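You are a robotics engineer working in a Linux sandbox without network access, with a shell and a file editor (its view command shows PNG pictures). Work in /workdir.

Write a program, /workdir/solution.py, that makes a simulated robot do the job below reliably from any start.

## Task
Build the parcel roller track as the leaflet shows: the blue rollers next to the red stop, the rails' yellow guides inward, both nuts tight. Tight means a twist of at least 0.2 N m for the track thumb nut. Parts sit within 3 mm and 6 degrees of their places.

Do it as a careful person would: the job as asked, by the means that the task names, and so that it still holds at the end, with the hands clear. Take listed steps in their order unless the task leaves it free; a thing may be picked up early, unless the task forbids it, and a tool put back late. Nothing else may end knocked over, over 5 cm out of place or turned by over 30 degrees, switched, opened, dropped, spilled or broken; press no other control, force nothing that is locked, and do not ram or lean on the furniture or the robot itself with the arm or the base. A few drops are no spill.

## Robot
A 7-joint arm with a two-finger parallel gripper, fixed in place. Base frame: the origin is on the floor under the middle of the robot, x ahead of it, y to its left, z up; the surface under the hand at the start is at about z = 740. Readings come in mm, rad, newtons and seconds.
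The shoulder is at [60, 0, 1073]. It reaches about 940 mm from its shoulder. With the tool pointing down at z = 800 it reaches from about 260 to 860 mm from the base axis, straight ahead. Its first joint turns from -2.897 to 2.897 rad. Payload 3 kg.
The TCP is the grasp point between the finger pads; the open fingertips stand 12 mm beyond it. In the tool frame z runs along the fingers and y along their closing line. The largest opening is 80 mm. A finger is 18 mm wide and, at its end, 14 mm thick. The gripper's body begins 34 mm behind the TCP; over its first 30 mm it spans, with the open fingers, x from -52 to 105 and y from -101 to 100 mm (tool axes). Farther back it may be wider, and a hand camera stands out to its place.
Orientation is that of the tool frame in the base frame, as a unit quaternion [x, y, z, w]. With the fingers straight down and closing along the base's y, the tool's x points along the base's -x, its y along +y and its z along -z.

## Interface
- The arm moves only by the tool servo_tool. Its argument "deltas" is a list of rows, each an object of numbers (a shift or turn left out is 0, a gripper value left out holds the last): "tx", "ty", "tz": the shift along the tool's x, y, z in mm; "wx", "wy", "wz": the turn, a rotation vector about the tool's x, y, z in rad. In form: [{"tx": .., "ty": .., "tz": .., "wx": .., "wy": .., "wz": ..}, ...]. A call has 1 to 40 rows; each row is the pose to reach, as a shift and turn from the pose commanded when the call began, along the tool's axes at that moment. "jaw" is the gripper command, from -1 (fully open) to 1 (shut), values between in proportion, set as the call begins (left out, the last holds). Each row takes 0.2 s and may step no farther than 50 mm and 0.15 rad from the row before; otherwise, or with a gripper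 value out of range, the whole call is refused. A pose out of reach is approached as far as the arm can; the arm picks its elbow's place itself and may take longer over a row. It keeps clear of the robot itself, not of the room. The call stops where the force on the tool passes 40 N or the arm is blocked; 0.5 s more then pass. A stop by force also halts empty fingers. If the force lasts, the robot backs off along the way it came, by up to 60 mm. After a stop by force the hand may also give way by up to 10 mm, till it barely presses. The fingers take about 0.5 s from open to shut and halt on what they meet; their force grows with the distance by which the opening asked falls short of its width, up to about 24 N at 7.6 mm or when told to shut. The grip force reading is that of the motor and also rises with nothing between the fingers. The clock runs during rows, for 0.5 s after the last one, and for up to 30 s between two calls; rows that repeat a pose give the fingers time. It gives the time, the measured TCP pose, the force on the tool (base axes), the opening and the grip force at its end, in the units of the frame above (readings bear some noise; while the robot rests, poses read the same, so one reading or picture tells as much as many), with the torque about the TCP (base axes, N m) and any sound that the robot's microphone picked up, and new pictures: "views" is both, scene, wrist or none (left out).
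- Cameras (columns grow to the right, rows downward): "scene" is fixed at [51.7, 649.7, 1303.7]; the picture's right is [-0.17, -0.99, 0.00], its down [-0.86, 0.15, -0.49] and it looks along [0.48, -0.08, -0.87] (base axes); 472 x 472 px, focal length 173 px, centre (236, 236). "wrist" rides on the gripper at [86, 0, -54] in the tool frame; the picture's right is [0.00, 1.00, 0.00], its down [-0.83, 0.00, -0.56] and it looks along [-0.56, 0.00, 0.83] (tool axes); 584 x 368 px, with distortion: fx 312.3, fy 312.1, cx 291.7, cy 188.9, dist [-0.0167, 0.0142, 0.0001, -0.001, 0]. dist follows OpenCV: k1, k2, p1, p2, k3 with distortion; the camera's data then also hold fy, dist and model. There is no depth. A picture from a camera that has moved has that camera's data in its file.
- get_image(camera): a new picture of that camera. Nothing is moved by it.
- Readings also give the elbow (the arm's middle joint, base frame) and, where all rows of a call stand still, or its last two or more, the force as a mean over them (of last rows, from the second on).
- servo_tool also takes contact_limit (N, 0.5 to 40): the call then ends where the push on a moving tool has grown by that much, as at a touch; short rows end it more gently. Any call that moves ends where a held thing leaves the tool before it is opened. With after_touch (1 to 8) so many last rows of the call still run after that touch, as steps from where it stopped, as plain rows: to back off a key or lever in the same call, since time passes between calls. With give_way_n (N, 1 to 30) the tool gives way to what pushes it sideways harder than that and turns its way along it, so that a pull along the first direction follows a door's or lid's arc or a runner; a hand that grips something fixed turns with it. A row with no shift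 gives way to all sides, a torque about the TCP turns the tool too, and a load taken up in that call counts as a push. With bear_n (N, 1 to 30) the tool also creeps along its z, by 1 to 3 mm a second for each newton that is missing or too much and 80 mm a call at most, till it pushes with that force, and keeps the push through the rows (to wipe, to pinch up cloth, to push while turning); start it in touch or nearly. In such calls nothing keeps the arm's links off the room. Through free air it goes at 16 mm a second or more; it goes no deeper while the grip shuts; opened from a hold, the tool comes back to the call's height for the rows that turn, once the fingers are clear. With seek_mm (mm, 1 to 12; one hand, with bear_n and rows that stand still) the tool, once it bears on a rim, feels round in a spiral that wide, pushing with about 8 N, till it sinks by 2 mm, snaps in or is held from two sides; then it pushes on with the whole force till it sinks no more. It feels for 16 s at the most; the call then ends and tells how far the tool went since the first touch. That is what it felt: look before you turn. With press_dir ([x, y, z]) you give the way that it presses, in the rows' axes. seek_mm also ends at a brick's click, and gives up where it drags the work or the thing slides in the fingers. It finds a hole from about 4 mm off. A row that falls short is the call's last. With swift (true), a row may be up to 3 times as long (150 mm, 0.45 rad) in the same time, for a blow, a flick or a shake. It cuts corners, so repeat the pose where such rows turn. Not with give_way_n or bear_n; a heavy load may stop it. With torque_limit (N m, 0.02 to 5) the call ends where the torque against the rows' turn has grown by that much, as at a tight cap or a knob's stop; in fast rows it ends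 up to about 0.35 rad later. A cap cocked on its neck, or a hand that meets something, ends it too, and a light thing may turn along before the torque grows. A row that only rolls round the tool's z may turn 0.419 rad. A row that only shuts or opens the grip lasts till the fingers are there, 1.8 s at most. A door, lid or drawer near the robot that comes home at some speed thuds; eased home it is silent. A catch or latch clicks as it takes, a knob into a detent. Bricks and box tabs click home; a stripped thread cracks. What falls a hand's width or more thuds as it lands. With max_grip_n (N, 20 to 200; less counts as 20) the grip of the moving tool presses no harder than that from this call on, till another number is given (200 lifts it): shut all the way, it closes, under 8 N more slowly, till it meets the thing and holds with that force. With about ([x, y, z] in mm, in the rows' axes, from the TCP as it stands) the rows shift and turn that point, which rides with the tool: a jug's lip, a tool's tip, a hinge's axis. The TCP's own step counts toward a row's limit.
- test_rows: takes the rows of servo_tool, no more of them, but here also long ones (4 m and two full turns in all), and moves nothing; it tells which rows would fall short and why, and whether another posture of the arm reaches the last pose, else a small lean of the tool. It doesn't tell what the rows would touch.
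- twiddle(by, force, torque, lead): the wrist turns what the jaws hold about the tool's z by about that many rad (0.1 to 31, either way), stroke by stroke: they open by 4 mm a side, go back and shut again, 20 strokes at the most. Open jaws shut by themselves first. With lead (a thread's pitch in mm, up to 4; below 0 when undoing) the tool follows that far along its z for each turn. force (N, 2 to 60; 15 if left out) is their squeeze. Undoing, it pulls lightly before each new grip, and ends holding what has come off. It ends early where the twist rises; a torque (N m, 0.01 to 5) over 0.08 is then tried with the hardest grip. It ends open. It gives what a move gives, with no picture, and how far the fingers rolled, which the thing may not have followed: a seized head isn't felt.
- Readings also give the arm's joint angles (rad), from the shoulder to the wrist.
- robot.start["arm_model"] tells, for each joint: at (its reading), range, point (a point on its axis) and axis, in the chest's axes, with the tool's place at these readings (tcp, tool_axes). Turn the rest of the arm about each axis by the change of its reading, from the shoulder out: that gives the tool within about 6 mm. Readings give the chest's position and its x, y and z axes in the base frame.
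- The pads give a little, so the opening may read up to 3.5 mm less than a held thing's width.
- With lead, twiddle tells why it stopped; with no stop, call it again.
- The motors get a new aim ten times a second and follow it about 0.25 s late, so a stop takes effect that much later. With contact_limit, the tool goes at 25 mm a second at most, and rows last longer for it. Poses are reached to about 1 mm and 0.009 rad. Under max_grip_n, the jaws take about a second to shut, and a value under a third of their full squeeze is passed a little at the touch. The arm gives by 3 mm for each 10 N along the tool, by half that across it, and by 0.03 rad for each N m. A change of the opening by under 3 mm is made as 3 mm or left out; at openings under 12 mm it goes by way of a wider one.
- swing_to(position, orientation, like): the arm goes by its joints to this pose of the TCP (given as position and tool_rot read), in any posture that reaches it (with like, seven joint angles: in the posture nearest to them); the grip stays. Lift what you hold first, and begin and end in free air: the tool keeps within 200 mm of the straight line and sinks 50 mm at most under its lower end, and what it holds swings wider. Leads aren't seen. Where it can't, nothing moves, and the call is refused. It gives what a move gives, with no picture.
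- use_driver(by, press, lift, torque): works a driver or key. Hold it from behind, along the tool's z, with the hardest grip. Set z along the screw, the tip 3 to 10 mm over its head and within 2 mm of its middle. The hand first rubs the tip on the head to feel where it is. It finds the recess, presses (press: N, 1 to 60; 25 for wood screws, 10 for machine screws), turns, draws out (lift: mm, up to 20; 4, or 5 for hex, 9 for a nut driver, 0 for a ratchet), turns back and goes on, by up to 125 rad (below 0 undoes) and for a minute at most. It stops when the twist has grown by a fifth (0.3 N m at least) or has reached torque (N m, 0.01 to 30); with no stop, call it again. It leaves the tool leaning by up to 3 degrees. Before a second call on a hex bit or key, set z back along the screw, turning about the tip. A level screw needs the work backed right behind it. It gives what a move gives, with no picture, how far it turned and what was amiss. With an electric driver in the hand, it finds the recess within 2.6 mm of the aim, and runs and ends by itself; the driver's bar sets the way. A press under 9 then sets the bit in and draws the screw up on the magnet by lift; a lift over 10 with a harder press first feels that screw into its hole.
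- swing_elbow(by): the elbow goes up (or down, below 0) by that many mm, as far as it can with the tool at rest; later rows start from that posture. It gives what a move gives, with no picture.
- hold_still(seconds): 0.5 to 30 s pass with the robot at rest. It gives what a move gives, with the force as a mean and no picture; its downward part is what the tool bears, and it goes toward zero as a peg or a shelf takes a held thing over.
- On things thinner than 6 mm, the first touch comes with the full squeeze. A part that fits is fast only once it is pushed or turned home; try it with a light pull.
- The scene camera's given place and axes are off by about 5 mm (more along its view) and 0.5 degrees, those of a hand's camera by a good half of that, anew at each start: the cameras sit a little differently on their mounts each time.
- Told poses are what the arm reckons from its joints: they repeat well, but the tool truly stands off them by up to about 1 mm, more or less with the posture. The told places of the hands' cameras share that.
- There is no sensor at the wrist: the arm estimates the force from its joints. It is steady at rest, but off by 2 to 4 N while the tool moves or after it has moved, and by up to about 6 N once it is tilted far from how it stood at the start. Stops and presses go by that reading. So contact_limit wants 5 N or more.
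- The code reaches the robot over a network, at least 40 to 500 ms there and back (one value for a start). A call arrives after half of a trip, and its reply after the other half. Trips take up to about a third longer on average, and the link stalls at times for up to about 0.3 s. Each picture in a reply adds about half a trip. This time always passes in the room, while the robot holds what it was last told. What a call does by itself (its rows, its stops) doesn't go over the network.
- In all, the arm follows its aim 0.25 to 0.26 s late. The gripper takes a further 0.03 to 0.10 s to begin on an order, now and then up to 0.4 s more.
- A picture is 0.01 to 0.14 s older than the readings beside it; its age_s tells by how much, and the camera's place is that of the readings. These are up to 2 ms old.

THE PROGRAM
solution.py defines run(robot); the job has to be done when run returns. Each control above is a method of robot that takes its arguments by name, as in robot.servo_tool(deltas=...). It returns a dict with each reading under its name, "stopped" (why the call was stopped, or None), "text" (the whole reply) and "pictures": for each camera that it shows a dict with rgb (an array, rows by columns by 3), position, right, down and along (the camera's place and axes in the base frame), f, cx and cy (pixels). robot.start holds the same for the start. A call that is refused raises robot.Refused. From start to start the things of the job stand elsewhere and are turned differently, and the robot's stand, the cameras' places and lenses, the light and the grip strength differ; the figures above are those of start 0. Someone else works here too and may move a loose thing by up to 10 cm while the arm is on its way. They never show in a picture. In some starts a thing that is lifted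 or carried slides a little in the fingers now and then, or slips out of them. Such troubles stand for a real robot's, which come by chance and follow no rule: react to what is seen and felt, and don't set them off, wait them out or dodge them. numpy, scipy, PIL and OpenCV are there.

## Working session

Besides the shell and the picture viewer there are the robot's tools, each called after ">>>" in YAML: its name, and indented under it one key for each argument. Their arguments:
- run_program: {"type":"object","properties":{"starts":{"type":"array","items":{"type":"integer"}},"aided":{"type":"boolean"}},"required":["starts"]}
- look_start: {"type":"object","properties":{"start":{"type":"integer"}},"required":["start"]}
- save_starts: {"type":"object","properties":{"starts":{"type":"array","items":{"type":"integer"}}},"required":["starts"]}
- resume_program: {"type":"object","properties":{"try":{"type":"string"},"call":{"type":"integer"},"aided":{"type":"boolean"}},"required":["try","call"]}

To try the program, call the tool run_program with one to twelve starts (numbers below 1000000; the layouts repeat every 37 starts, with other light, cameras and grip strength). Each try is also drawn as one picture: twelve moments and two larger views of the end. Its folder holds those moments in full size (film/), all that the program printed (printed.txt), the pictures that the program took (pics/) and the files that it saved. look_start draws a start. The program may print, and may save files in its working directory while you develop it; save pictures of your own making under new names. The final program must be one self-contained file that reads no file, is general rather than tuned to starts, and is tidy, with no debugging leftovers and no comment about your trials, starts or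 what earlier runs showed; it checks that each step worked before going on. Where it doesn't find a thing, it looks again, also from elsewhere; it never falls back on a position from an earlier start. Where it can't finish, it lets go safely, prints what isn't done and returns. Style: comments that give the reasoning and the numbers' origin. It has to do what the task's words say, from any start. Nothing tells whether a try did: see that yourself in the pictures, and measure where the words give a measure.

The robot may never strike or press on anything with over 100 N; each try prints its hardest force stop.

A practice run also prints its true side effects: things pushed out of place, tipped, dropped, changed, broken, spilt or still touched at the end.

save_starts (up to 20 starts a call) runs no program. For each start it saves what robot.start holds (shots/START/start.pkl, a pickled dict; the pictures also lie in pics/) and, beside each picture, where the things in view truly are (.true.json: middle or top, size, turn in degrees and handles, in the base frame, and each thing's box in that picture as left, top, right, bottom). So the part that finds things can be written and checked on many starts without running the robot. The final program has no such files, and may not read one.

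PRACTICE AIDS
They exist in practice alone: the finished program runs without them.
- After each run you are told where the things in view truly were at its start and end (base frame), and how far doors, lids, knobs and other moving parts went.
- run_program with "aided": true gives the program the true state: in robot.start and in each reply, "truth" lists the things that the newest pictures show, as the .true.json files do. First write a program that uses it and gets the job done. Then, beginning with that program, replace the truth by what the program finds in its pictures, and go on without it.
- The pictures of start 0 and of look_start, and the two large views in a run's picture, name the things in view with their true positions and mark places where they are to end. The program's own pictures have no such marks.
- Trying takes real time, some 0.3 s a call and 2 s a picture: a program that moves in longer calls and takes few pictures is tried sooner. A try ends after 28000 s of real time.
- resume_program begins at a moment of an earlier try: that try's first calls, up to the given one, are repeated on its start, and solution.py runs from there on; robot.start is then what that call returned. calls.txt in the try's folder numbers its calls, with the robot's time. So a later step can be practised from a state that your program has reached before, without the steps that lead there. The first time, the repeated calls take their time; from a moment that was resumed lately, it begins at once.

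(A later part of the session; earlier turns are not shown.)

```bash
cd /workdir && cat src/s0_head.py src/s1_shapes.py src/s2_parts.py
```

```text
"""Builds the parcel roller track in the order of its leaflet.

    1     the frame stands on the table
    2, 3  five bearing blocks into the far wall, five into the wall with the label
    4, 5  three steel rollers, then two blue ones at the end with the socket
    6     the red stop into its socket
    7     two rails onto the pins, their yellow guides inward
    8     two thumb nuts onto the studs, tight

Everything is found with the hand camera, by fitting the edges of a model of
each part to the picture. Lengths are in mm, angles in rad. A pose is a 4 x 4
matrix that takes a part's own coordinates to the robot's base frame.
"""
import re
from collections import Counter
from functools import cache, cached_property
from heapq import heappop, heappush
from itertools import count, permutations, product

import cv2
import numpy as np
from scipy.ndimage import gaussian_filter1d, maximum_filter
from scipy.spatial.transform import Rotation

X, Y, Z = np.eye(3)
DEG = np.pi / 180


# ---------------------------------------------------------------- poses

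def pose_of(place=(0, 0, 0), axes=None):
    pose = np.eye(4)
    pose[:3, 3] = place
    if axes is not None:
        pose[:3, :3] = axes
    return pose


def turn(vector):
    """The rotation matrix of a rotation vector."""
    return cv2.Rodrigues(np.asarray(vector, float))[0]


def turn_vector(axes):
    return Rotation.from_matrix(axes).as_rotvec()


def apply(pose, points):
    return np.asarray(points, float) @ pose[:3, :3].T + pose[:3, 3]


def inverse(pose):
    return pose_of(-pose[:3, :3].T @ pose[:3, 3], pose[:3, :3].T)


def shifted(pose, by):
    return pose_of(pose[:3, 3] + by, pose[:3, :3])


def nudged(pose, twist, axes=np.eye(3)):
    """The pose shifted by twist[:3] and turned on the spot by twist[3:], along the given axes."""
    return pose_of(pose[:3, 3] + axes @ twist[:3], turn(axes @ twist[3:]) @ pose[:3, :3])


def norm(vector):
    return float(np.linalg.norm(vector))


def unit(vectors):
    return vectors / np.maximum(np.linalg.norm(vectors, axis=-1, keepdims=True), 1e-9)


def heading(vector):
    return float(np.arctan2(vector[1], vector[0]))


def level(angle):
    """The level unit vector with this heading, or one for each of many."""
    return np.array([np.cos(angle), np.sin(angle), 0 * angle]).T


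def all_round(number):
    """So many evenly spaced headings."""
    return 2 * np.pi * np.arange(number) / number


def wrapped(angle, period=2 * np.pi):
    return (angle + period / 2) % period - period / 2


def angle_between(a, b):
    return float(np.arccos(np.clip(unit(a) @ unit(b), -1, 1)))


# ---------------------------------------------------------------- shapes

class Shape:
    """A rigid body: the edges that show in a picture, and the solids that hide things."""

    def __init__(self, step):
        self.step = step                  # spacing of the sample points on its edges
        self.points = np.zeros((0, 3))
        self.tangents = np.zeros((0, 3))
        self.bends = []                   # (points, tangents, the normals of the faces on both sides)
        self.boxes = []                   # (low corner, high corner)
        self.drums = []                   # (middle, radius, half length), all along z
        self.hollows = []                 # like boxes; they hide what is in them, but have room for it

    def spaced(self, a, b):
        """Points along a straight edge, short of its corners, and their direction."""
        a, b = np.array(a, float), np.array(b, float)
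        number = max(1, round(norm(b - a) / self.step) - 1)
        share = np.arange(1, number + 1)[:, None] / (number + 1)
        return a + share * (b - a), np.tile(unit(b - a), (number, 1))

    def add(self, points, tangents):
        self.points = np.vstack([self.points, points])
        self.tangents = np.vstack([self.tangents, tangents])

    def line(self, a, b):
        self.add(*self.spaced(a, b))

    def path(self, corners):
        for a, b in zip(corners, corners[1:]):
            self.line(a, b)

    def rectangle(self, x, y, z):
        self.path([(x[i], y[k], z) for i, k in ((0, 0), (1, 0), (1, 1), (0, 1), (0, 0))])

    def circle(self, middle, radius):
        spokes = level(all_round(max(12, round(2 * np.pi * radius / self.step))))
        self.add(middle + radius * spokes, np.cross(Z, spokes))

    def solid(self, x, y, z):
        self.boxes.append(tuple(np.sort(np.array([x, y, z], float), axis=1).T))

    def hollow(self, x, y, z):
        self.hollows.append(tuple(np.array([x, y, (z[0], np.inf)]).T))
        self.rectangle(x, y, z[1])

    def chamfer(self, x, y, z, by):
        """The end of a part with the half sizes x and y: from z[0] to z[1] it tapers by so much on all sides."""
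        self.solid((by - x, x - by), (by - y, y - by), z)
        signs, end = np.array([(1, 1, 0), (-1, 1, 0), (-1, -1, 0), (1, -1, 0)]), Z * np.sign(z[1] - z[0])
        wide, narrow = signs * (x, y, 0) + Z * z[0], signs * (x - by, y - by, 0) + Z * z[1]
        for k in range(4):
            side = (signs[k] + signs[k - 1]) / 2
            slant = unit(side * abs(z[1] - z[0]) + end * by)
            self.bends.append((*self.spaced(wide[k], wide[k - 1]), np.array([side, slant])))
            self.bends.append((*self.spaced(narrow[k], narrow[k - 1]), np.array([slant, end])))

    def drum(self, radius, z):
        self.drums.append((Z * np.mean(z), radius, abs(z[1] - z[0]) / 2))
        for height in z:
            self.circle(Z * height, radius)

    def hides(self, points, eye):
        """Which points lie behind this body as seen from eye (all in its own coordinates)."""
        def through(low, high):
            a, b = (low - points) / ray, (high - points) / ray
            return np.maximum(np.minimum(a, b).max(1), 0) < np.minimum(np.maximum(a, b).min(1), 1)

        skin = 0.15                       # so that a body does not hide its own surface
        ray = eye - points
        ray[np.abs(ray) < 1e-9] = 1e-9
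        close = through(self.corners.min(0), self.corners.max(0))
        if not close.any():
            return close
        points, ray = points[close], ray[close]
        hidden = np.zeros(len(points), bool)
        for low, high in self.boxes:
            hidden |= through(low + skin, high - skin)
        for middle, radius, half in self.drums:
            start = points - middle
            square = (ray[:, :2] ** 2).sum(1)
            nearest = -(start[:, :2] * ray[:, :2]).sum(1) / square
            inside = nearest ** 2 - ((start[:, :2] ** 2).sum(1) - (radius - skin) ** 2) / square
            chord = np.sqrt(np.maximum(inside, 0))
            a, b = (skin - half - start[:, 2]) / ray[:, 2], (half - skin - start[:, 2]) / ray[:, 2]
            enter = np.maximum(nearest - chord, np.minimum(a, b))
            leave = np.minimum(nearest + chord, np.maximum(a, b))
            hidden |= np.maximum(enter, 0) < np.minimum(leave, 1)
        close[close] = hidden
        return close

    def outline(self, pose, eye):
        """The edge points and directions (own coordinates) that show from eye, with the drums' contours."""
        pieces, eye = [(self.points, self.tangents)], apply(inverse(pose), eye)
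        for points, tangents, faces in self.bends:
            # A slight bend shows only as a contour, or where the light from above falls mostly on one side of it.
            if np.prod(faces @ (eye - points[0])) < 0 or np.ptp(np.maximum(faces @ pose[2, :3], 0)) > 0.5:
                pieces.append((points, tangents))
        for middle, radius, half in self.drums:
            away = norm((eye - middle)[:2])
            if away > radius:
                for side in (-1, 1):
                    rim = middle + radius * level(heading(eye - middle) + side * np.arccos(radius / away))
                    pieces.append(self.spaced(rim - half * Z, rim + half * Z))
        points, tangents = (np.vstack(part) for part in zip(*pieces))
        seen = ~self.hides(points, eye)
        return points[seen], tangents[seen]

    @cached_property
    def skin(self):
        """Points all over the solids, at most 4 mm apart, for working out clearances."""
        def spread(low, high):
            return np.linspace(low, high, int(np.ceil((high - low) / 4)) + 1)
        points = []
        for low, high in self.boxes:
            grid = np.array(list(product(*map(spread, low, high))))
            points.append(grid[(np.isclose(grid, low) | np.isclose(grid, high)).any(1)])
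        for middle, radius, half in self.drums:
            rim = level(spread(0, 2 * np.pi * radius) / radius) * radius
            points += [middle + rim + Z * z for z in spread(-half, half)]
            points += [middle + rim * share + Z * z for share in (0.3, 0.65) for z in (-half, half)]
        return np.vstack(points)

    @cached_property
    def hulls(self):
        """For each solid, the points that span it."""
        rim = level(all_round(16))
        return ([np.array(list(product(*zip(low, high)))) for low, high in self.boxes]
                + [np.vstack([middle + radius * rim + Z * z for z in (-half, half)])
                   for middle, radius, half in self.drums])

    @cached_property
    def corners(self):
        return np.vstack(self.hulls or [self.points])

    def distance(self, points):
        """How far each point is from the solids; below zero inside them."""
        gaps = [np.maximum(low - points, points - high) for low, high in self.boxes]
        gaps += [np.c_[np.hypot(*(points - middle)[:, :2].T) - radius, np.abs(points[:, 2] - middle[2]) - half]
                 for middle, radius, half in self.drums]
        away = np.min([np.linalg.norm(np.maximum(gap, 0), axis=1) + np.minimum(gap.max(1), 0) for gap in gaps], axis=0)
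        return np.max([away] + [np.minimum(points - low, high - points).min(1) for low, high in self.hollows], axis=0)

    @cached_property
    def field(self):
        """The lowest corner of a grid of 8 mm round the shape, and the distances on that grid."""
        low, high = self.corners.min(0) - 12, self.corners.max(0) + 20
        grid = np.moveaxis(np.mgrid[tuple(slice(a, b, 8) for a, b in zip(low, high))], 0, -1)
        return low, self.distance(grid.reshape(-1, 3)).reshape(grid.shape[:3])

    def gap(self, points):
        """The least of the distances, up to 12; the grid sorts out the many points that are farther."""
        low, field = self.field
        index = np.rint((points - low) / 8).astype(int)
        inside = ((index >= 0) & (index < field.shape)).all(1)
        return self.distance(points[inside][field[tuple(index[inside].T)] < 19]).min(initial=12)


# ---------------------------------------------------------------- the kit and the hand
# All sizes are measured from pictures of the parts, to about 0.2 mm.

TABLE = 740.0
WALL_TOP = 30.0                           # heights above the table
BOSS_TOP = 42.0
STATIONS = (-100, -50, 0, 50, 100)        # of the pockets, along the frame
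POCKET_Y, PIN_Y, PIN_X, SOCKET_X = 64.0, 80.0, 125.0, 129.5


def frame_shape():
    """x points to the end with the socket; the wall with the label is the one at -y."""
    shape = Shape(5)
    shape.solid((-140.2, 140.2), (-88, 88), (0, 6))
    for side in (-1, 1):
        wall = (side * 53.4, side * 88)
        shape.solid((-140.2, 140.2), wall, (0, WALL_TOP))
        shape.rectangle((-140.2, 140.2), wall, WALL_TOP)
        shape.line((-140.2, wall[0], 6), (140.2, wall[0], 6))
        for x in STATIONS:
            shape.hollow((x - 11.2, x + 11.2), (side * POCKET_Y - 7.2, side * POCKET_Y + 7.2), (20, WALL_TOP))
        for x, top in ((-PIN_X, 53), (0, 58), (PIN_X, 53)):
            shape.drums.append((np.array([x, side * PIN_Y, (WALL_TOP + BOSS_TOP) / 2]), 6, 6))
            shape.drums.append((np.array([x, side * PIN_Y, (BOSS_TOP + top) / 2]), 3, (top - BOSS_TOP) / 2))
    shape.solid((SOCKET_X - 10.4, SOCKET_X + 10.4), (-34.5, 34.5), (0, 28))
    shape.rectangle((SOCKET_X - 10.4, SOCKET_X + 10.4), (-34.5, 34.5), 28)
    shape.hollow((SOCKET_X - 8.4, SOCKET_X + 8.4), (-31.4, 31.4), (6, 28))
    return shape


def block_shape():
    """20 x 12 x 22 with a chamfered slot for the axle."""
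    shape = Shape(1.6)
    shape.chamfer(10, 6, (1.2, 0), 1.2)
    shape.solid((-10, 10), (-6, 6), (1.2, 14))
    profile = [(10, 1.2), (10, 22), (5.25, 22), (3.35, 19), (3.35, 14)]
    profile += [(-x, z) for x, z in reversed(profile)]
    for x, z in profile[1:-1]:
        shape.line((x, -6, z), (x, 6, z))
    for side in (-1, 1):
        shape.path([(x, side * 6, z) for x, z in profile])
        shape.solid((side * 3.35, side * 10), (-6, 6), (1.2, 19))
        shape.solid((side * 5.25, side * 10), (-6, 6), (1.2, 22))
    return shape


def roller_shape():
    """The origin is its middle and z its axis."""
    shape = Shape(3)
    for radius, half in ((13, 48.1), (12.7, 50.1), (2.9, 68.8)):      # tube, black end caps, axle
        shape.drum(radius, (-half, half))
    return shape


def stop_shape():
    """Only the chamfers tell its foot from its top and its sides."""
    shape = Shape(2)
    shape.chamfer(7, 30, (1.6, 0), 1.6)
    shape.solid((-7, 7), (-30, 30), (1.6, 61.4))
    shape.chamfer(7, 30, (61.4, 62.2), 1.6)
    for x, y in product((-7, 7), (-30, 30)):
        shape.line((x, y, 1.6), (x, y, 61.4))
    return shape


def rail_shape():
    """The origin is under the middle hole; the yellow guide stands on the plate's edge at -y."""
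    shape = Shape(4)
    for y, top in (((-21.1, 9), 4), ((-25, -21.1), 21.6)):
        shape.solid((-135, 135), y, (0, top))
        shape.rectangle((-135, 135), y, top)
    for x in (-PIN_X, 0, PIN_X):
        shape.circle(np.array([x, 0, 4]), 3.6)
    return shape


def nut_shape():
    shape = Shape(2)
    shape.drum(8.9, (0, 20.7))
    shape.drum(13.7, (20.7, 30.6))
    return shape


def leaflet_shape():
    """An A3 board; y runs up it and z points out of its face."""
    shape = Shape(8)
    shape.solid((-210, 210), (-3, 297), (-5, 0))
    shape.rectangle((-210, 210), (0, 297), 0)
    return shape


def finger_shape(opening, margin=0.0):
    """Both fingers in the tool frame: 18 wide and 14 thick at the pads, then flaring to 27."""
    shape = Shape(4)
    for side in (-1, 1):
        for inner, outer, z in ((0, 14, (-6, 12)), (8, 19, (-12, -6)), (11, 24, (-18, -12)), (13, 27, (-34, -18))):
            shape.solid((-9 - margin, 9 + margin),
                        side * (opening / 2 + np.array([inner - margin, outer + margin])),
                        (z[0], z[1] + margin))
    return shape


def pad_shape():
    """The borders of the black pads on the fully open fingers, in the tool frame."""
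    shape = Shape(0.5)
    for side in (-1, 1):
        shape.line((9, side * 49.2, -5), (9, side * 49.2, 7))
        shape.line((7, side * 48.2, -6), (-7, side * 48.2, -6))
        shape.line((7.5, side * 41, 10.5), (7.5, side * 48, 10.5))
    return shape


@cache
def hand_shape(opening):
    shape = finger_shape(opening)
    shape.solid((-21, 21), (-100, 100), (-46, -36))           # the palm: it touches things 37 behind the TCP
    shape.solid((-32, 32), (-104, 104), (-130, -46))
    shape.solid((-53, -28), (-19, 19), (-82, -43))            # a box on one side
    shape.solid((28, 111), (-20, 20), (-100, -45))            # the camera on the other
    shape.drum(55, (-300, -100))                              # the wrist
    return shape


UPRIGHT = np.eye(3)
LEVEL = turn(X * 90 * DEG)                # a part's z lies level and its y points up


class Kind:
    """What all parts of one sort have in common."""

    def __init__(self, name, shape, colour, core, slack, period, axis=Z, stance=UPRIGHT, raised=0.0):
        self.name, self.shape, self.colour = name, shape, colour
        self.core = np.array(list(product(*core)), float)   # inner points: they bear its colour in any view
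        self.middle = self.core.mean(0)
        self.radius = np.linalg.norm(shape.skin - self.middle, axis=1).max()
        self.slack = slack                # how finely it is searched for
        self.period = period              # the turn about the upright after which it looks the same
        self.axis = axis                  # the one about which a turn changes its looks the least
        self.stance = stance              # its axes as it is laid out ...
        self.raised = raised              # ... and how far above the table

    def height(self, axes):
        """How high its middle is over its lowest point when it is turned this way."""
        return -((self.shape.corners - self.middle) @ axes[2]).min()

    def pose(self, middle, axes):
        return pose_of(middle - axes @ self.middle, axes)


FRAME = Kind("frame", frame_shape(), "green", [(-110, -75, -25, 25, 75, 110), (-62, 0, 62), (3,)], 6, 2 * np.pi)
LEAFLET = Kind("leaflet", leaflet_shape(), "paper", [(-195, -10, 10, 195), (15, 55, 95, 135), (-1,)], 8, 2 * np.pi,
               stance=turn(X * 60 * DEG))
BLOCK = Kind("block", block_shape(), "cream", [(-7, 7), (-3, 3), (5, 11, 18)], 1.5, np.pi, axis=Y)
ROLLERS = STEEL, BLUE = [Kind(f"{colour} roller", roller_shape(), colour, [(-5, 5), (-5, 5), (-36, -12, 12, 36)],
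                              3, np.pi, stance=LEVEL, raised=6.1)         # they lie on a board
                         for colour in ("steel", "blue")]
STOP = Kind("stop", stop_shape(), "red", [(-3, 3), (-23, 23), (9, 32, 55)], 2.5, np.pi, axis=X)
RAIL = Kind("rail", rail_shape(), "yellow", [range(-120, 121, 30), (-23,), (18,)], 3, 2 * np.pi, axis=X)
NUT = Kind("nut", nut_shape(), "black", [(-4, 4), (-4, 4), (6, 16, 26)], 1.5, 0)
```

```bash
cd /workdir && cat src/s3_vision.py
```

```text
# ---------------------------------------------------------------- pictures

ANY = (-9, 9)
COLOURS = {                               # ranges of View.tones, about twice as wide as the parts' own
    "green": [(-0.35, 0.25), (-9, -0.25), ANY, ANY],
    "cream": [(0.04, 0.25), (-0.12, 0.12), (-1.1, 9), ANY],
    "paper": [(0.025, 0.15), (-0.05, 0.12), (-0.8, 9), ANY],
    "steel": [(-0.2, 0.15), (-0.2, 0.15), ANY, (0.04, 9)],
    "blue": [(-9, -0.45), (-9, 0), ANY, ANY],
    "red": [(0.2, 1.0), (0.65, 9), ANY, ANY],
    "yellow": [(0.5, 9), (0.05, 0.45), ANY, ANY],
    "black": [(-0.25, 0.15), (-0.2, 0.15), (-9, -0.65), ANY],
    "table": [(-0.06, 0.04), (-0.1, 0.06), (-1.0, 0.35), ANY],
}


def tool_pose(reply):
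    return pose_of(reply["position"], Rotation.from_quat(reply["tool_rot"]).as_matrix())


def told_mount(reply):
    """The hand camera's pose in the tool frame, as the robot tells it."""
    picture = reply["pictures"]["wrist"]
    axes = Rotation.from_matrix(np.array([picture["right"], picture["down"], picture["along"]]).T)
    return inverse(tool_pose(reply)) @ pose_of(picture["position"], axes.as_matrix())


class View:
    """One picture of the hand camera, with the camera's pose and the bodies known to be in the way."""

    def __init__(self, reply, mount, tint=None):
        picture = reply["pictures"]["wrist"]
        self.rgb = np.asarray(picture["rgb"], np.float32)
        self.tool = tool_pose(reply)
        self.pose = self.tool @ mount     # from the tool's pose, so that the arm's own error cancels
        self.focal = np.array([picture["f"], picture.get("fy", picture["f"])])
        self.centre = np.array([picture["cx"], picture["cy"]])
        self.lens = np.array(picture.get("dist", np.zeros(5)), float)
        self.fingers = finger_shape(reply["width"], margin=1.0)
        self.tint = tint                  # the table's warmth and redness, once they are known
        self.maps = {}
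        self.screens = []                 # (shape, pose) of other bodies that may hide things

    @property
    def eye(self):
        return self.pose[:3, 3]

    def project(self, points):
        """Pixels of points in the base frame; what is behind the camera lands far outside."""
        seen = (points - self.eye) @ self.pose[:3, :3]
        depth = np.maximum(seen[..., 2], 1e-3)
        x, y = np.clip(seen[..., 0] / depth, -2, 2), np.clip(seen[..., 1] / depth, -2, 2)
        k1, k2, p1, p2, k3 = self.lens
        r2 = x * x + y * y
        gain = 1 + r2 * (k1 + r2 * (k2 + r2 * k3))
        bent = np.stack([x * gain + 2 * p1 * x * y + p2 * (r2 + 2 * x * x),
                         y * gain + 2 * p2 * x * y + p1 * (r2 + 2 * y * y)], axis=-1)
        return bent * self.focal + self.centre

    def rays(self, pixels):
        matrix = np.array([[self.focal[0], 0, self.centre[0]], [0, self.focal[1], self.centre[1]], [0, 0, 1]])
        flat = cv2.undistortPoints(np.asarray(pixels, float).reshape(-1, 1, 2), matrix, self.lens).reshape(-1, 2)
        return np.c_[flat, np.ones(len(flat))] @ self.pose[:3, :3].T

    def land(self, pixels, height):
        """Where the pixels' rays meet the level plane at this height."""
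        rays = self.rays(pixels)
        return self.eye + rays * ((height - self.eye[2]) / np.minimum(rays[:, 2], -1e-3))[:, None]

    def inside(self, pixels, border=4):
        rows, columns = self.rgb.shape[:2]
        return ((pixels > border) & (pixels < np.array([columns, rows]) - 1 - border)).all(-1)

    def whole(self, pixels):
        """The columns and the rows of the picture's pixels nearest to those given."""
        rows, columns = self.rgb.shape[:2]
        return np.moveaxis(np.clip(np.rint(pixels), 0, [columns - 1, rows - 1]).astype(int), -1, 0)

    def read(self, image, pixels):
        column, row = self.whole(pixels)
        return image[row, column]

    def shows(self, points):
        """Which points are in the picture and behind neither the fingers nor a known body."""
        shown = self.inside(self.project(points))
        for shape, pose in [(self.fingers, self.tool)] + self.screens:
            back = inverse(pose)
            shown &= ~shape.hides(apply(back, points), apply(back, self.eye))
        return shown

    def outline(self, shape, pose):
        """A shape's edge points that show (own coordinates), their pixels and the edges' normals there."""
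        points, tangents = shape.outline(pose, self.eye)
        if pose is not self.tool:         # the pads are not behind the fingers
            shown = self.shows(apply(pose, points))
            points, tangents = points[shown], tangents[shown]
        pixels = self.project(apply(pose, points))
        along = unit(self.project(apply(pose, points + 0.2 * tangents)) - pixels)
        return points, pixels, np.c_[-along[:, 1], along[:, 0]]

    @cached_property
    def channels(self):
        """Brightness and two colour differences. The cream blocks differ from the grey table
        by only 8 % in blue, but colour has little grain, so that difference counts double."""
        red, green, blue = np.moveaxis(self.rgb, 2, 0)
        return np.dstack([(red + green + blue) / 3, red + green - 2 * blue, (red - green) / 2])

    @cached_property
    def grain(self):
        """The usual slope of the channels per pixel: most of a picture is plain, so this is its noise."""
        slopes = gaussian_filter1d(cv2.blur(self.channels, (1, 3)), 0.6, axis=1, order=1)
        return float(np.percentile(np.linalg.norm(slopes, axis=2), 45))

    def least_slope(self, brightness):
        """What counts as an edge: well over the grain, and steeper than a soft shadow's 1 % per pixel."""
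        return 2 * self.grain + 0.012 * brightness

    @cached_property
    def tones(self):
        """Warmth, redness and brightness as logarithms, counted from the table's, and local contrast."""
        red, green, blue = np.moveaxis(np.log(cv2.GaussianBlur(self.rgb, (0, 0), 1.0) + 4), 2, 0)
        tones = np.dstack([(red + green) / 2 - blue, red - green, (red + green + blue) / 3])
        if self.tint is not None:
            table = (np.abs(tones[..., :2] - self.tint) < 0.025).all(2)
            tones -= np.median(tones[table], axis=0) if table.mean() > 0.03 else (*self.tint, np.log(140))
        bright = tones[..., 2]
        contrast = np.sqrt(np.abs(cv2.blur(bright ** 2, (11, 11)) - cv2.blur(bright, (11, 11)) ** 2))
        return np.dstack([tones, contrast])

    def coloured(self, colour):
        if colour not in self.maps:
            low, high = np.array(COLOURS[colour]).T
            self.maps[colour] = ((self.tones > low) & (self.tones < high)).all(2)
        return self.maps[colour]

    def silhouette(self, shape, pose):
        mask = np.zeros(self.rgb.shape[:2], np.uint8)
        for corners in shape.hulls:
            pixels = self.project(apply(pose, corners))
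            cv2.fillConvexPoly(mask, cv2.convexHull(np.rint(pixels).astype(np.int32)), 1)
        return mask

    @cached_property
    def open(self):
        """The pixels that the fingers leave free."""
        return cv2.dilate(self.silhouette(self.fingers, self.tool), np.ones((5, 5))) == 0

    @cached_property
    def ridges(self):
        """For eight directions of the normal, how clearly each pixel is such an edge (0 to 1)."""
        smooth = cv2.GaussianBlur(self.channels, (0, 0), 0.8)
        dx, dy = (cv2.Sobel(smooth, cv2.CV_32F, *order, scale=1 / 8) for order in ((1, 0), (0, 1)))
        angle = 0.5 * np.arctan2(2 * (dx * dy).sum(2), (dx * dx - dy * dy).sum(2))
        slope = np.sqrt((dx * dx + dy * dy).sum(2))
        grid = np.dstack(np.meshgrid(*map(np.arange, slope.shape[::-1]))).astype(np.float32)
        across = np.dstack([np.cos(angle), np.sin(angle)])
        crest = np.all([slope >= cv2.remap(slope, grid + k * across, None, cv2.INTER_LINEAR) for k in (-1, 1)], 0)
        strength = crest * np.clip(slope / self.least_slope(smooth[..., 0]) - 0.6, 0, 1)
        return [strength * np.maximum(np.cos(2 * (angle - k * np.pi / 8)), 0) ** 2 for k in range(8)]

    def edge_map(self, radius):
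        """The ridges spread over so many pixels, weakening with distance; 0.4 where nothing can be seen."""
        if radius not in self.maps:
            spread = [np.mean([cv2.dilate(ridge.astype(np.float32), np.ones((2 * r + 1, 2 * r + 1)))
                               for r in (radius - 1, radius)], axis=0) for ridge in self.ridges]
            self.maps[radius] = np.where(self.open, np.array(spread), 0.4)
            self.maps[radius][:, [0, -1]] = self.maps[radius][:, :, [0, -1]] = 0.4
        return self.maps[radius]

    def edges_near(self, pixels, normals, reach):
        """For each pixel, how far along its normal the clearest edge within reach lies (nan: none)."""
        steps = np.arange(-np.ceil(2 * reach) - 5, np.ceil(2 * reach) + 6) / 2
        along = np.c_[normals[:, 1], -normals[:, 0]]
        spots = (pixels[:, None, None] + steps[None, :, None, None] * normals[:, None, None]
                 + np.arange(-1, 2)[None, None, :, None] * along[:, None, None])
        spots = spots.reshape(len(pixels), -1, 2).astype(np.float32)
        strip = cv2.remap(self.channels, spots, None, cv2.INTER_CUBIC, borderMode=cv2.BORDER_REPLICATE)
        profile = strip.reshape(len(pixels), len(steps), 3, 3).mean(2)
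        slope = 2 * np.linalg.norm(gaussian_filter1d(profile, 1.2, axis=1, order=1, mode="nearest"), axis=2)
        before, here, after = slope[:, 4:-6], slope[:, 5:-5], slope[:, 6:-4]
        steps = steps[5:-5]
        floor = self.least_slope(profile[:, :, 0].mean(1, keepdims=True))
        peaks = np.where((here >= before) & (here > after) & (here > floor), np.sqrt(here), 0)
        best = (peaks * np.exp(-0.5 * (steps / reach) ** 2)).argmax(1)
        pick = np.arange(len(pixels)), best
        bend = np.minimum(before[pick] - 2 * here[pick] + after[pick], -1e-6)
        offsets = steps[best] + 0.25 * (before[pick] - after[pick]) / bend
        return np.where(peaks[pick] > 0, offsets, np.nan)

    def match(self, shape, pose, reach):
        """Pairs a shape's edge points with edges in the picture: points, edge pixels, normals."""
        points, pixels, normals = self.outline(shape, pose)
        if len(points) == 0:
            return points, pixels, normals
        offsets = self.edges_near(pixels, normals, reach)
        found = np.isfinite(offsets)
        return points[found], (pixels + offsets[:, None] * normals)[found], normals[found]

    def support(self, shape, pose, within=0.8):
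        """The share of a shape's shown edge points that lie within so many pixels of an edge, and their number.
        Points of a rare direction count more, or two long parallel lines would pass for a roller."""
        _, pixels, normals = self.outline(shape, pose)
        if len(pixels) == 0:
            return 0.0, 0
        alike = (np.abs(normals @ normals.T) > np.cos(20 * DEG)).sum(1)
        met = np.abs(self.edges_near(pixels, normals, within / 0.8)) < within
        return float(np.average(met, weights=alike ** -0.6)), len(pixels)


def misfit(view, pairs, pose):
    """How far, in pixels, each paired point lies from its edge."""
    points, pixels, normals = pairs
    return ((view.project(apply(pose, points)) - pixels) * normals).sum(1)


def solve(residuals, x, spread, reach):
    """One robust least-squares step from x, each unknown drawn lightly to zero on the scale of its
    spread. Pairs that miss by over half the reach count ever less."""
    now = residuals(x)
    slopes = np.array([residuals(x + 1e-3 * nudge) - now for nudge in np.diag(spread)]).T / 1e-3
    step, pull = np.zeros(len(x)), 0.1 * np.eye(len(x))
    for _ in range(8):
        weighted = slopes.T / (1 + ((now + slopes @ step) / (reach / 2)) ** 2)
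        step = -np.linalg.solve(weighted @ slopes + pull, weighted @ now + pull @ (x / spread))
    return x + step * spread


def fit(views, shape, guess, spread, pivot, axes=np.eye(3), reaches=(4, 3, 2, 1.5, 1, 1)):
    """Moves a shape until its edges lie on the pictures'. spread tells for three shifts along the axes
    and three turns about a point of the shape how far off the guess may be; zero holds that one fixed."""
    spread = np.array(spread, float)
    free = spread > 0

    def moved(x):
        twist = np.zeros(6)
        twist[free] = x
        return nudged(guess @ pose_of(pivot), twist, axes) @ pose_of(-pivot)

    x = np.zeros(free.sum())
    for reach in reaches:
        pairs = [view.match(shape, moved(x), reach) for view in views]
        x = solve(lambda x: np.concatenate([misfit(*each, moved(x)) for each in zip(views, pairs)]),
                  x, spread[free], reach)
    return moved(x)
```

```bash
cd /workdir && cat src/s4_search.py
```

```text
# ---------------------------------------------------------------- finding parts

class Part:
    def __init__(self, kind, pose, score=1.0):
        self.kind, self.shape, self.pose = kind, kind.shape, pose
        self.score = score                # how well the pictures bore this pose out
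        self.misses = []                  # grips with which it could not be taken

    @property
    def middle(self):
        return apply(self.pose, self.kind.middle)

    @property
    def core(self):
        return apply(self.pose, self.kind.core)

    @property
    def skin(self):
        return apply(self.pose, self.shape.skin)

    @property
    def bottom(self):
        return apply(self.pose, self.shape.corners)[:, 2].min()

    def distance(self, points):
        return self.shape.distance(apply(inverse(self.pose), np.atleast_2d(points)))


def edge_scores(view, kind, axes, middles, slack):
    """For a part turned this way at each of many places: how much of its outline has an edge close by."""
    scores = np.zeros(len(middles))
    tiles = np.rint(middles[:, :2] / 80) @ (1, 1000)          # within a tile the same edges show
    for tile in np.unique(tiles):
        places = middles[tiles == tile]
        sample = places.mean(0)
        points, tangents = kind.shape.outline(kind.pose(sample, axes), view.eye)
        points, tangents = (each[::1 + len(each) // 120] @ axes.T for each in (points - kind.middle, tangents))
        along = view.project(sample + points + tangents) - view.project(sample + points)
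        bins = np.rint(np.arctan2(along[:, 0], -along[:, 1]) / (np.pi / 8)).astype(int) % 8
        edges = view.edge_map(int(np.ceil(slack * view.focal[0] / norm(sample - view.eye))))
        column, row = view.whole(view.project(places[:, None] + points))
        scores[tiles == tile] = edges[bins, row, column].mean(1)
    return scores


def standing_guesses(view, kind, near, within):
    """Rough poses in which a part, standing as it is laid out, has its colour and its edges where the picture has."""
    colour = view.coloured(kind.colour) & view.open
    pixels = np.argwhere(colour[::2, ::2])[:, ::-1] * 2
    if len(pixels) == 0:
        return []
    spots = view.land(pixels, TABLE + kind.raised + kind.height(kind.stance))
    # A part that spans under 18 px can't be told from others.
    keep = np.linalg.norm(spots - view.eye, axis=1) < min(kind.radius * view.focal[0] / 9, 900)
    if near is not None:
        keep &= np.linalg.norm((spots - near)[:, :2], axis=1) < within
    spots = spots[keep][np.unique(np.rint(spots[keep, :2] / (1.4 * kind.slack)), axis=0, return_index=True)[1]]
    likely = np.where(view.open, colour, 0.6)
    likely[[0, -1]] = likely[:, [0, -1]] = 0.6
    found = []
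    for yaw in np.arange(0, kind.period + 1e-6, 2 * kind.slack / kind.radius):
        axes = turn(Z * yaw) @ kind.stance
        share = view.read(likely, view.project(spots[:, None] + (kind.core - kind.middle) @ axes.T)).mean(1)
        middles = spots[share > 0.76]
        scores = edge_scores(view, kind, axes, middles, kind.slack)
        found += [Part(kind, kind.pose(middle, axes), score) for middle, score in zip(middles, scores) if score > 0.4]
    return found


def unexplained(view, kind, bodies):
    """The pixels of a kind's colour that no known body accounts for. A leaflet's paper is much like cream."""
    colour = np.uint8(view.coloured(kind.colour) & view.open)
    for body in bodies:
        if body.kind in (kind, LEAFLET):
            colour[cv2.dilate(view.silhouette(body.shape, body.pose), np.ones((7, 7))) > 0] = 0
    if kind is STEEL:                     # its colour is also that of any edge on the table
        return colour > 0
    _, patches, sizes, _ = cv2.connectedComponentsWithStats(colour)
    largest = (2.5 * kind.radius * view.focal[0] / (view.eye[2] - TABLE - 50)) ** 2
    return (patches > 0) & (sizes[:, cv2.CC_STAT_AREA] < largest)[patches]


def carved(views, kind, bodies, grid, reach, doubt):
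    """Where on a grid a part's middle may be: two pictures show its colour there. And where the rest of
    it may be, up to so many cells from there: no picture, or with doubt one at most, shows another colour."""
    pixels = [view.project(grid) for view in views]
    coloured = np.array([view.read(view.coloured(kind.colour), at) & view.inside(at) for view, at in zip(views, pixels)])
    fresh = np.array([view.read(unexplained(view, kind, bodies), at) for view, at in zip(views, pixels)])
    middles = (coloured.sum(0) > 1) & ((coloured & fresh).sum(0) > 1 - doubt)
    close = maximum_filter(middles, 2 * reach + 1)
    against, witnesses = np.zeros((2, *close.shape), int)
    for view, at, has_colour in zip(views, pixels, coloured):
        shown = view.shows(grid[close])
        generous = cv2.dilate(np.uint8(view.coloured(kind.colour)), np.ones((7, 7)))
        against[close] += shown & (view.read(generous, at[close]) == 0)
        witnesses[close] += shown & has_colour[close]
    possible = close & (against <= doubt)
    return middles & possible & (witnesses > 1), possible


def fallen_guesses(views, kind, bodies, near, doubt):
    """Rough poses of a part that may lie any way up and on top of others, from pictures of several sides."""
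    slack, span = max(kind.slack, 2), kind.radius + 100
    cell = 1.4 * slack
    border = int(kind.radius / cell) + 2
    grid = np.moveaxis(np.mgrid[-span:span:cell, -span:span:cell, cell / 2:100:cell], 0, -1) + (*near[:2], TABLE)
    starts, possible = (np.pad(each, border) for each in carved(views, kind, bodies, grid, border, doubt))
    size, strides = possible.shape, possible.strides
    starts, possible = np.flatnonzero(starts), possible.ravel()
    fallen_guesses.n = len(starts)  #D

    def holding(cells, offsets):
        """Those of the cells round which all the offsets may be inside the part."""
        for step in np.rint(offsets / cell).astype(int) @ strides:
            cells = cells[possible[cells + step]]
        return cells

    def stepped(reach):
        """Angles all round, right angles among them, so fine that points this far out miss by the slack at most."""
        return all_round(4 * max(1, round(np.pi * reach / slack / 4)))

    core = kind.core - kind.middle
    spine = np.unique(np.outer(core @ kind.axis, kind.axis), axis=0)
    girth = np.linalg.norm(np.cross(kind.shape.corners - kind.middle, kind.axis), axis=1).max()
    along_x = np.array([np.roll(kind.axis, k) for k in range(3)])     # takes the part's axis to x
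    found = []
    for rise in wrapped(stepped(kind.radius)):
        if not -np.pi / 2 * (kind.period != np.pi) - 1e-6 < rise < np.pi / 2 + 1e-6:
            continue                      # what looks the same from both ends need only point upward
        for yaw in stepped(kind.radius * np.cos(rise)):
            aimed = turn(Z * yaw) @ turn(-Y * rise)
            on_spine = holding(starts, spine @ (aimed @ along_x).T)
            for spin in (stepped(girth) if kind.shape.boxes else [0]) if len(on_spine) else []:
                axes = aimed @ turn(X * spin) @ along_x
                cells = np.unravel_index(holding(on_spine, core @ axes.T), size)
                middles = grid[tuple(np.array(cells) - border)]
                middles = middles[middles[:, 2] > TABLE + kind.height(axes) - 1.5 * slack]
                if len(middles):
                    scores = np.mean([edge_scores(view, kind, axes, middles, slack) for view in views], axis=0)
                    found += [Part(kind, kind.pose(middles[k], axes), scores[k]) for k in np.argsort(-scores)[:3]]
    return found


def sheen(view, roller):
    """Steel has the table's colour, but its brightness runs in streaks along the tube: this
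    is the share of the brightness' variance that lies across it."""
    across = unit(np.cross(roller.pose[:3, 2], view.eye - roller.middle))
    offsets = np.mgrid[-10:11:2, -42:43:6].transpose(1, 2, 0)
    points = roller.middle + offsets @ np.array([across, roller.pose[:3, 2]])
    shown = view.shows(points.reshape(-1, 3)).reshape(points.shape[:2]).all(0)
    if shown.sum() < 5:
        return 0.0
    bright = view.read(view.tones[..., 2], view.project(points[:, shown]))
    return float(bright.mean(1).var() / (bright.var() + 0.003))


def footness(view, pose):
    """For a stop thought to lie in this pose: above zero if its foot is indeed there. The faint bend
    between chamfer and face shows 2.6 mm beyond the end's strong edge at the foot, and 1.6 at the top."""
    points = [[(7 * np.sign(pose[2, 0]), y, z) for z in np.arange(-4, 6, 0.1)] for y in range(-20, 21)]
    strip = cv2.remap(view.rgb, np.float32(view.project(apply(pose, points))), None, cv2.INTER_CUBIC)
    profile = np.log(strip.mean(0) + 4)
    edge = np.linalg.norm(np.diff(profile[:60], axis=0), axis=1).argmax()
    chamfer, either, face = profile[edge + np.array([12, 21, 31])]
    return norm(either - face) - norm(either - chamfer)


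def likeness(view, part, new=True):
    """How well the picture bears out a part at this pose, from 0 to 1: its edges are there, and
    its colour fills its silhouette without going on around it. None if too little of it would show."""
    # A roller's thin black caps and shiny axle blur its edges.
    support, shown = view.support(part.shape, part.pose, 1.4 if part.kind in ROLLERS else 0.8)
    shown /= max(1, len(part.shape.outline(part.pose, view.eye)[0]))
    core = part.core[view.shows(part.core)]
    if shown < 0.4 or len(core) == 0:
        return None
    colour = view.coloured(part.kind.colour)
    fill = view.read(colour, view.project(core)).mean()
    body = view.silhouette(part.shape, part.pose)
    ring = (cv2.dilate(body, np.ones((11, 11))) > cv2.dilate(body, np.ones((5, 5)))) & view.open
    spill = colour[ring].mean() if ring.any() else 0.0
    if part.kind is STEEL:
        fill, spill = fill * sheen(view, part) if new else 1.0, 0.0
    elif not new:                         # a face in the shade may take on the frame's green
        fill += 0.35
    part.info = getattr(part, "info", []) + [(round(support, 2), round(fill, 2), round(spill, 2), round(shown, 2))]  #D
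    return support * min(1.0, fill / 0.8) * min(1.0, 1.2 - spill) * min(1.0, 0.5 + 0.6 * shown)


def refined(views, part, slack, new=True):
    """The part fitted to the pictures, from a pose within about slack of the true one.
    One picture alone doesn't tell height or tilt, so then these stay as they are."""
    kind, tilt = part.kind, slack / part.kind.radius
    if len(views) == 1:
        spread = (slack, slack, 0, 0, 0, tilt)
    else:
        spread = (slack, slack, slack, tilt, tilt, tilt)
    reach = slack * views[0].focal[0] / norm(part.middle - views[0].eye)
    reaches = [max(1.0, reach * share) for share in (1.3, 1, 0.7, 0.5, 0.3, 0.2)]
    better = Part(kind, fit(views, kind.shape, part.pose, spread, kind.middle, reaches=reaches))
    scores = [score for score in (likeness(view, better, new) for view in views) if score is not None]
    better.score = np.mean(scores) if 2 * len(scores) > len(views) else 0.0
    return better


def plausibility(part, bodies):
    """0 for a part that would be sunk in the table or a known body, 1 for one that rests
    on them; one that doesn't may still lie on something unknown."""
    skin = part.skin
    gaps = np.min([skin[:, 2] - TABLE] + [body.distance(skin) for body in bodies
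                                          if norm(body.middle - part.middle) < body.kind.radius + part.kind.radius], axis=0)
    return 0.0 if np.mean(gaps < -1.5) > 0.02 else 1.0 if gaps.min() < 2.5 else 0.85


def fitted(views, rough):
    """Fits the likeliest of the rough guesses, passing over those close to one already tried."""
    if not rough:
        return []
    kind = rough[0].kind
    rough = sorted(rough, key=lambda part: -part.score)
    marks = np.array([apply(part.pose, [kind.middle, kind.core[0], kind.shape.corners[-1]]) for part in rough])
    waiting, tried = np.ones(len(rough), bool), []
    while waiting.any() and len(tried) < 40:
        k = waiting.argmax()
        tried.append(refined(views, rough[k], kind.slack + len(views) // 2))
        waiting &= np.linalg.norm(marks - marks[k], axis=2).max(1) > 3 * kind.slack
        if tried[-1].score > 0.8 and len(views) == 1:
            waiting &= tried[-1].distance(marks[:, 0]) > 3
    return tried


def distinct(ranked, enough):
    """Those that score enough and don't overlap one ranked before them."""
    found = []
    for part in ranked:
        if part.score > enough and all(other.distance(part.core).min() > 2 for other in found):
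            found.append(part)
    return found


def polished(views, part, new=True):
    """Edges that run close together catch each other's points, so the fit is
    begun anew from all round, and with the part laid flat on its nearest face."""
    kind, up = part.kind, part.pose[2, :3]
    face = np.where(np.abs(up) == np.abs(up).max(), np.sign(up), 0)
    if not kind.shape.boxes and face[2] == 0:
        face = unit(up * (1, 1, 0))
    flat = part.pose[:3, :3] @ turn(np.cross(face, up)) if len(views) > 1 else part.pose[:3, :3]
    starts = [kind.pose(part.middle + side * kind.slack * way, axes)
              for way, axes in zip((X, Y, Z)[:1 + len(views)], (part.pose[:3, :3], flat, flat)) for side in (-1, 1)]
    return max([part] + [refined(views, Part(kind, start), 1.5, new) for start in starts], key=lambda each: each.score)


def search(view, kind, near=None, within=0, enough=0.68):
    """The parts of a kind that the picture shows standing as they are laid out, the surest first."""
    tried = fitted([view], standing_guesses(view, kind, near, within))
    return distinct(sorted(tried, key=lambda part: -part.score), enough)


def search_fallen(views, kind, bodies, near, doubt):
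    """Those that pictures from several sides show round a place, in any pose."""
    def ranked(parts):
        """Of two poses that both fit, the one that accounts for more edges is right: the other hides some."""
        for part in parts:
            part.score *= plausibility(part, bodies)
        return sorted(parts, key=lambda part: -part.score * np.sqrt(
            sum(len(view.outline(part.shape, part.pose)[0]) for view in views)))

    tried = ranked(fitted(views, fallen_guesses(views, kind, bodies, near, doubt)))
    best = [refined(views, part, 1) for part in tried[:4] + distinct(tried, 0.45)[1:4] if part.score > 0.4]
    search_fallen.tried = tried = ranked([polished(views, part) for part in best])
    return distinct(tried, 0.6)


def calibration(views, told, guess):
    """The camera's mount and the frame's pose that fit pictures taken with open fingers."""
    def unknowns(x):
        mount = nudged(told, x[:6])
        for view in views:
            view.pose = view.tool @ mount
        return mount, nudged(guess, np.r_[x[6:9], 0, 0, x[9]])

    def residuals(x):
        _, pose = unknowns(x)
        return np.concatenate([misfit(view, each, pose) for view, each in zip(views, on_frame)]
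                              + [misfit(view, each, view.tool) for view, each in zip(views, on_pads)])

    x, pads = np.zeros(10), pad_shape()
    for reach in (10, 8, 6, 5, 4, 3, 3, 5, 4, 3, 2, 2, 1.5, 1, 1):
        _, pose = unknowns(x)
        on_frame = [view.match(FRAME.shape, pose, reach) for view in views]
        on_pads = [view.match(pads, view.tool, reach) for view in views] if x.any() and reach < 6 else []
        x = solve(residuals, x, np.array([3, 3, 3, 0.01, 0.01, 0.01, 5, 5, 0.1, 0.03]), reach)
    return unknowns(x)
```

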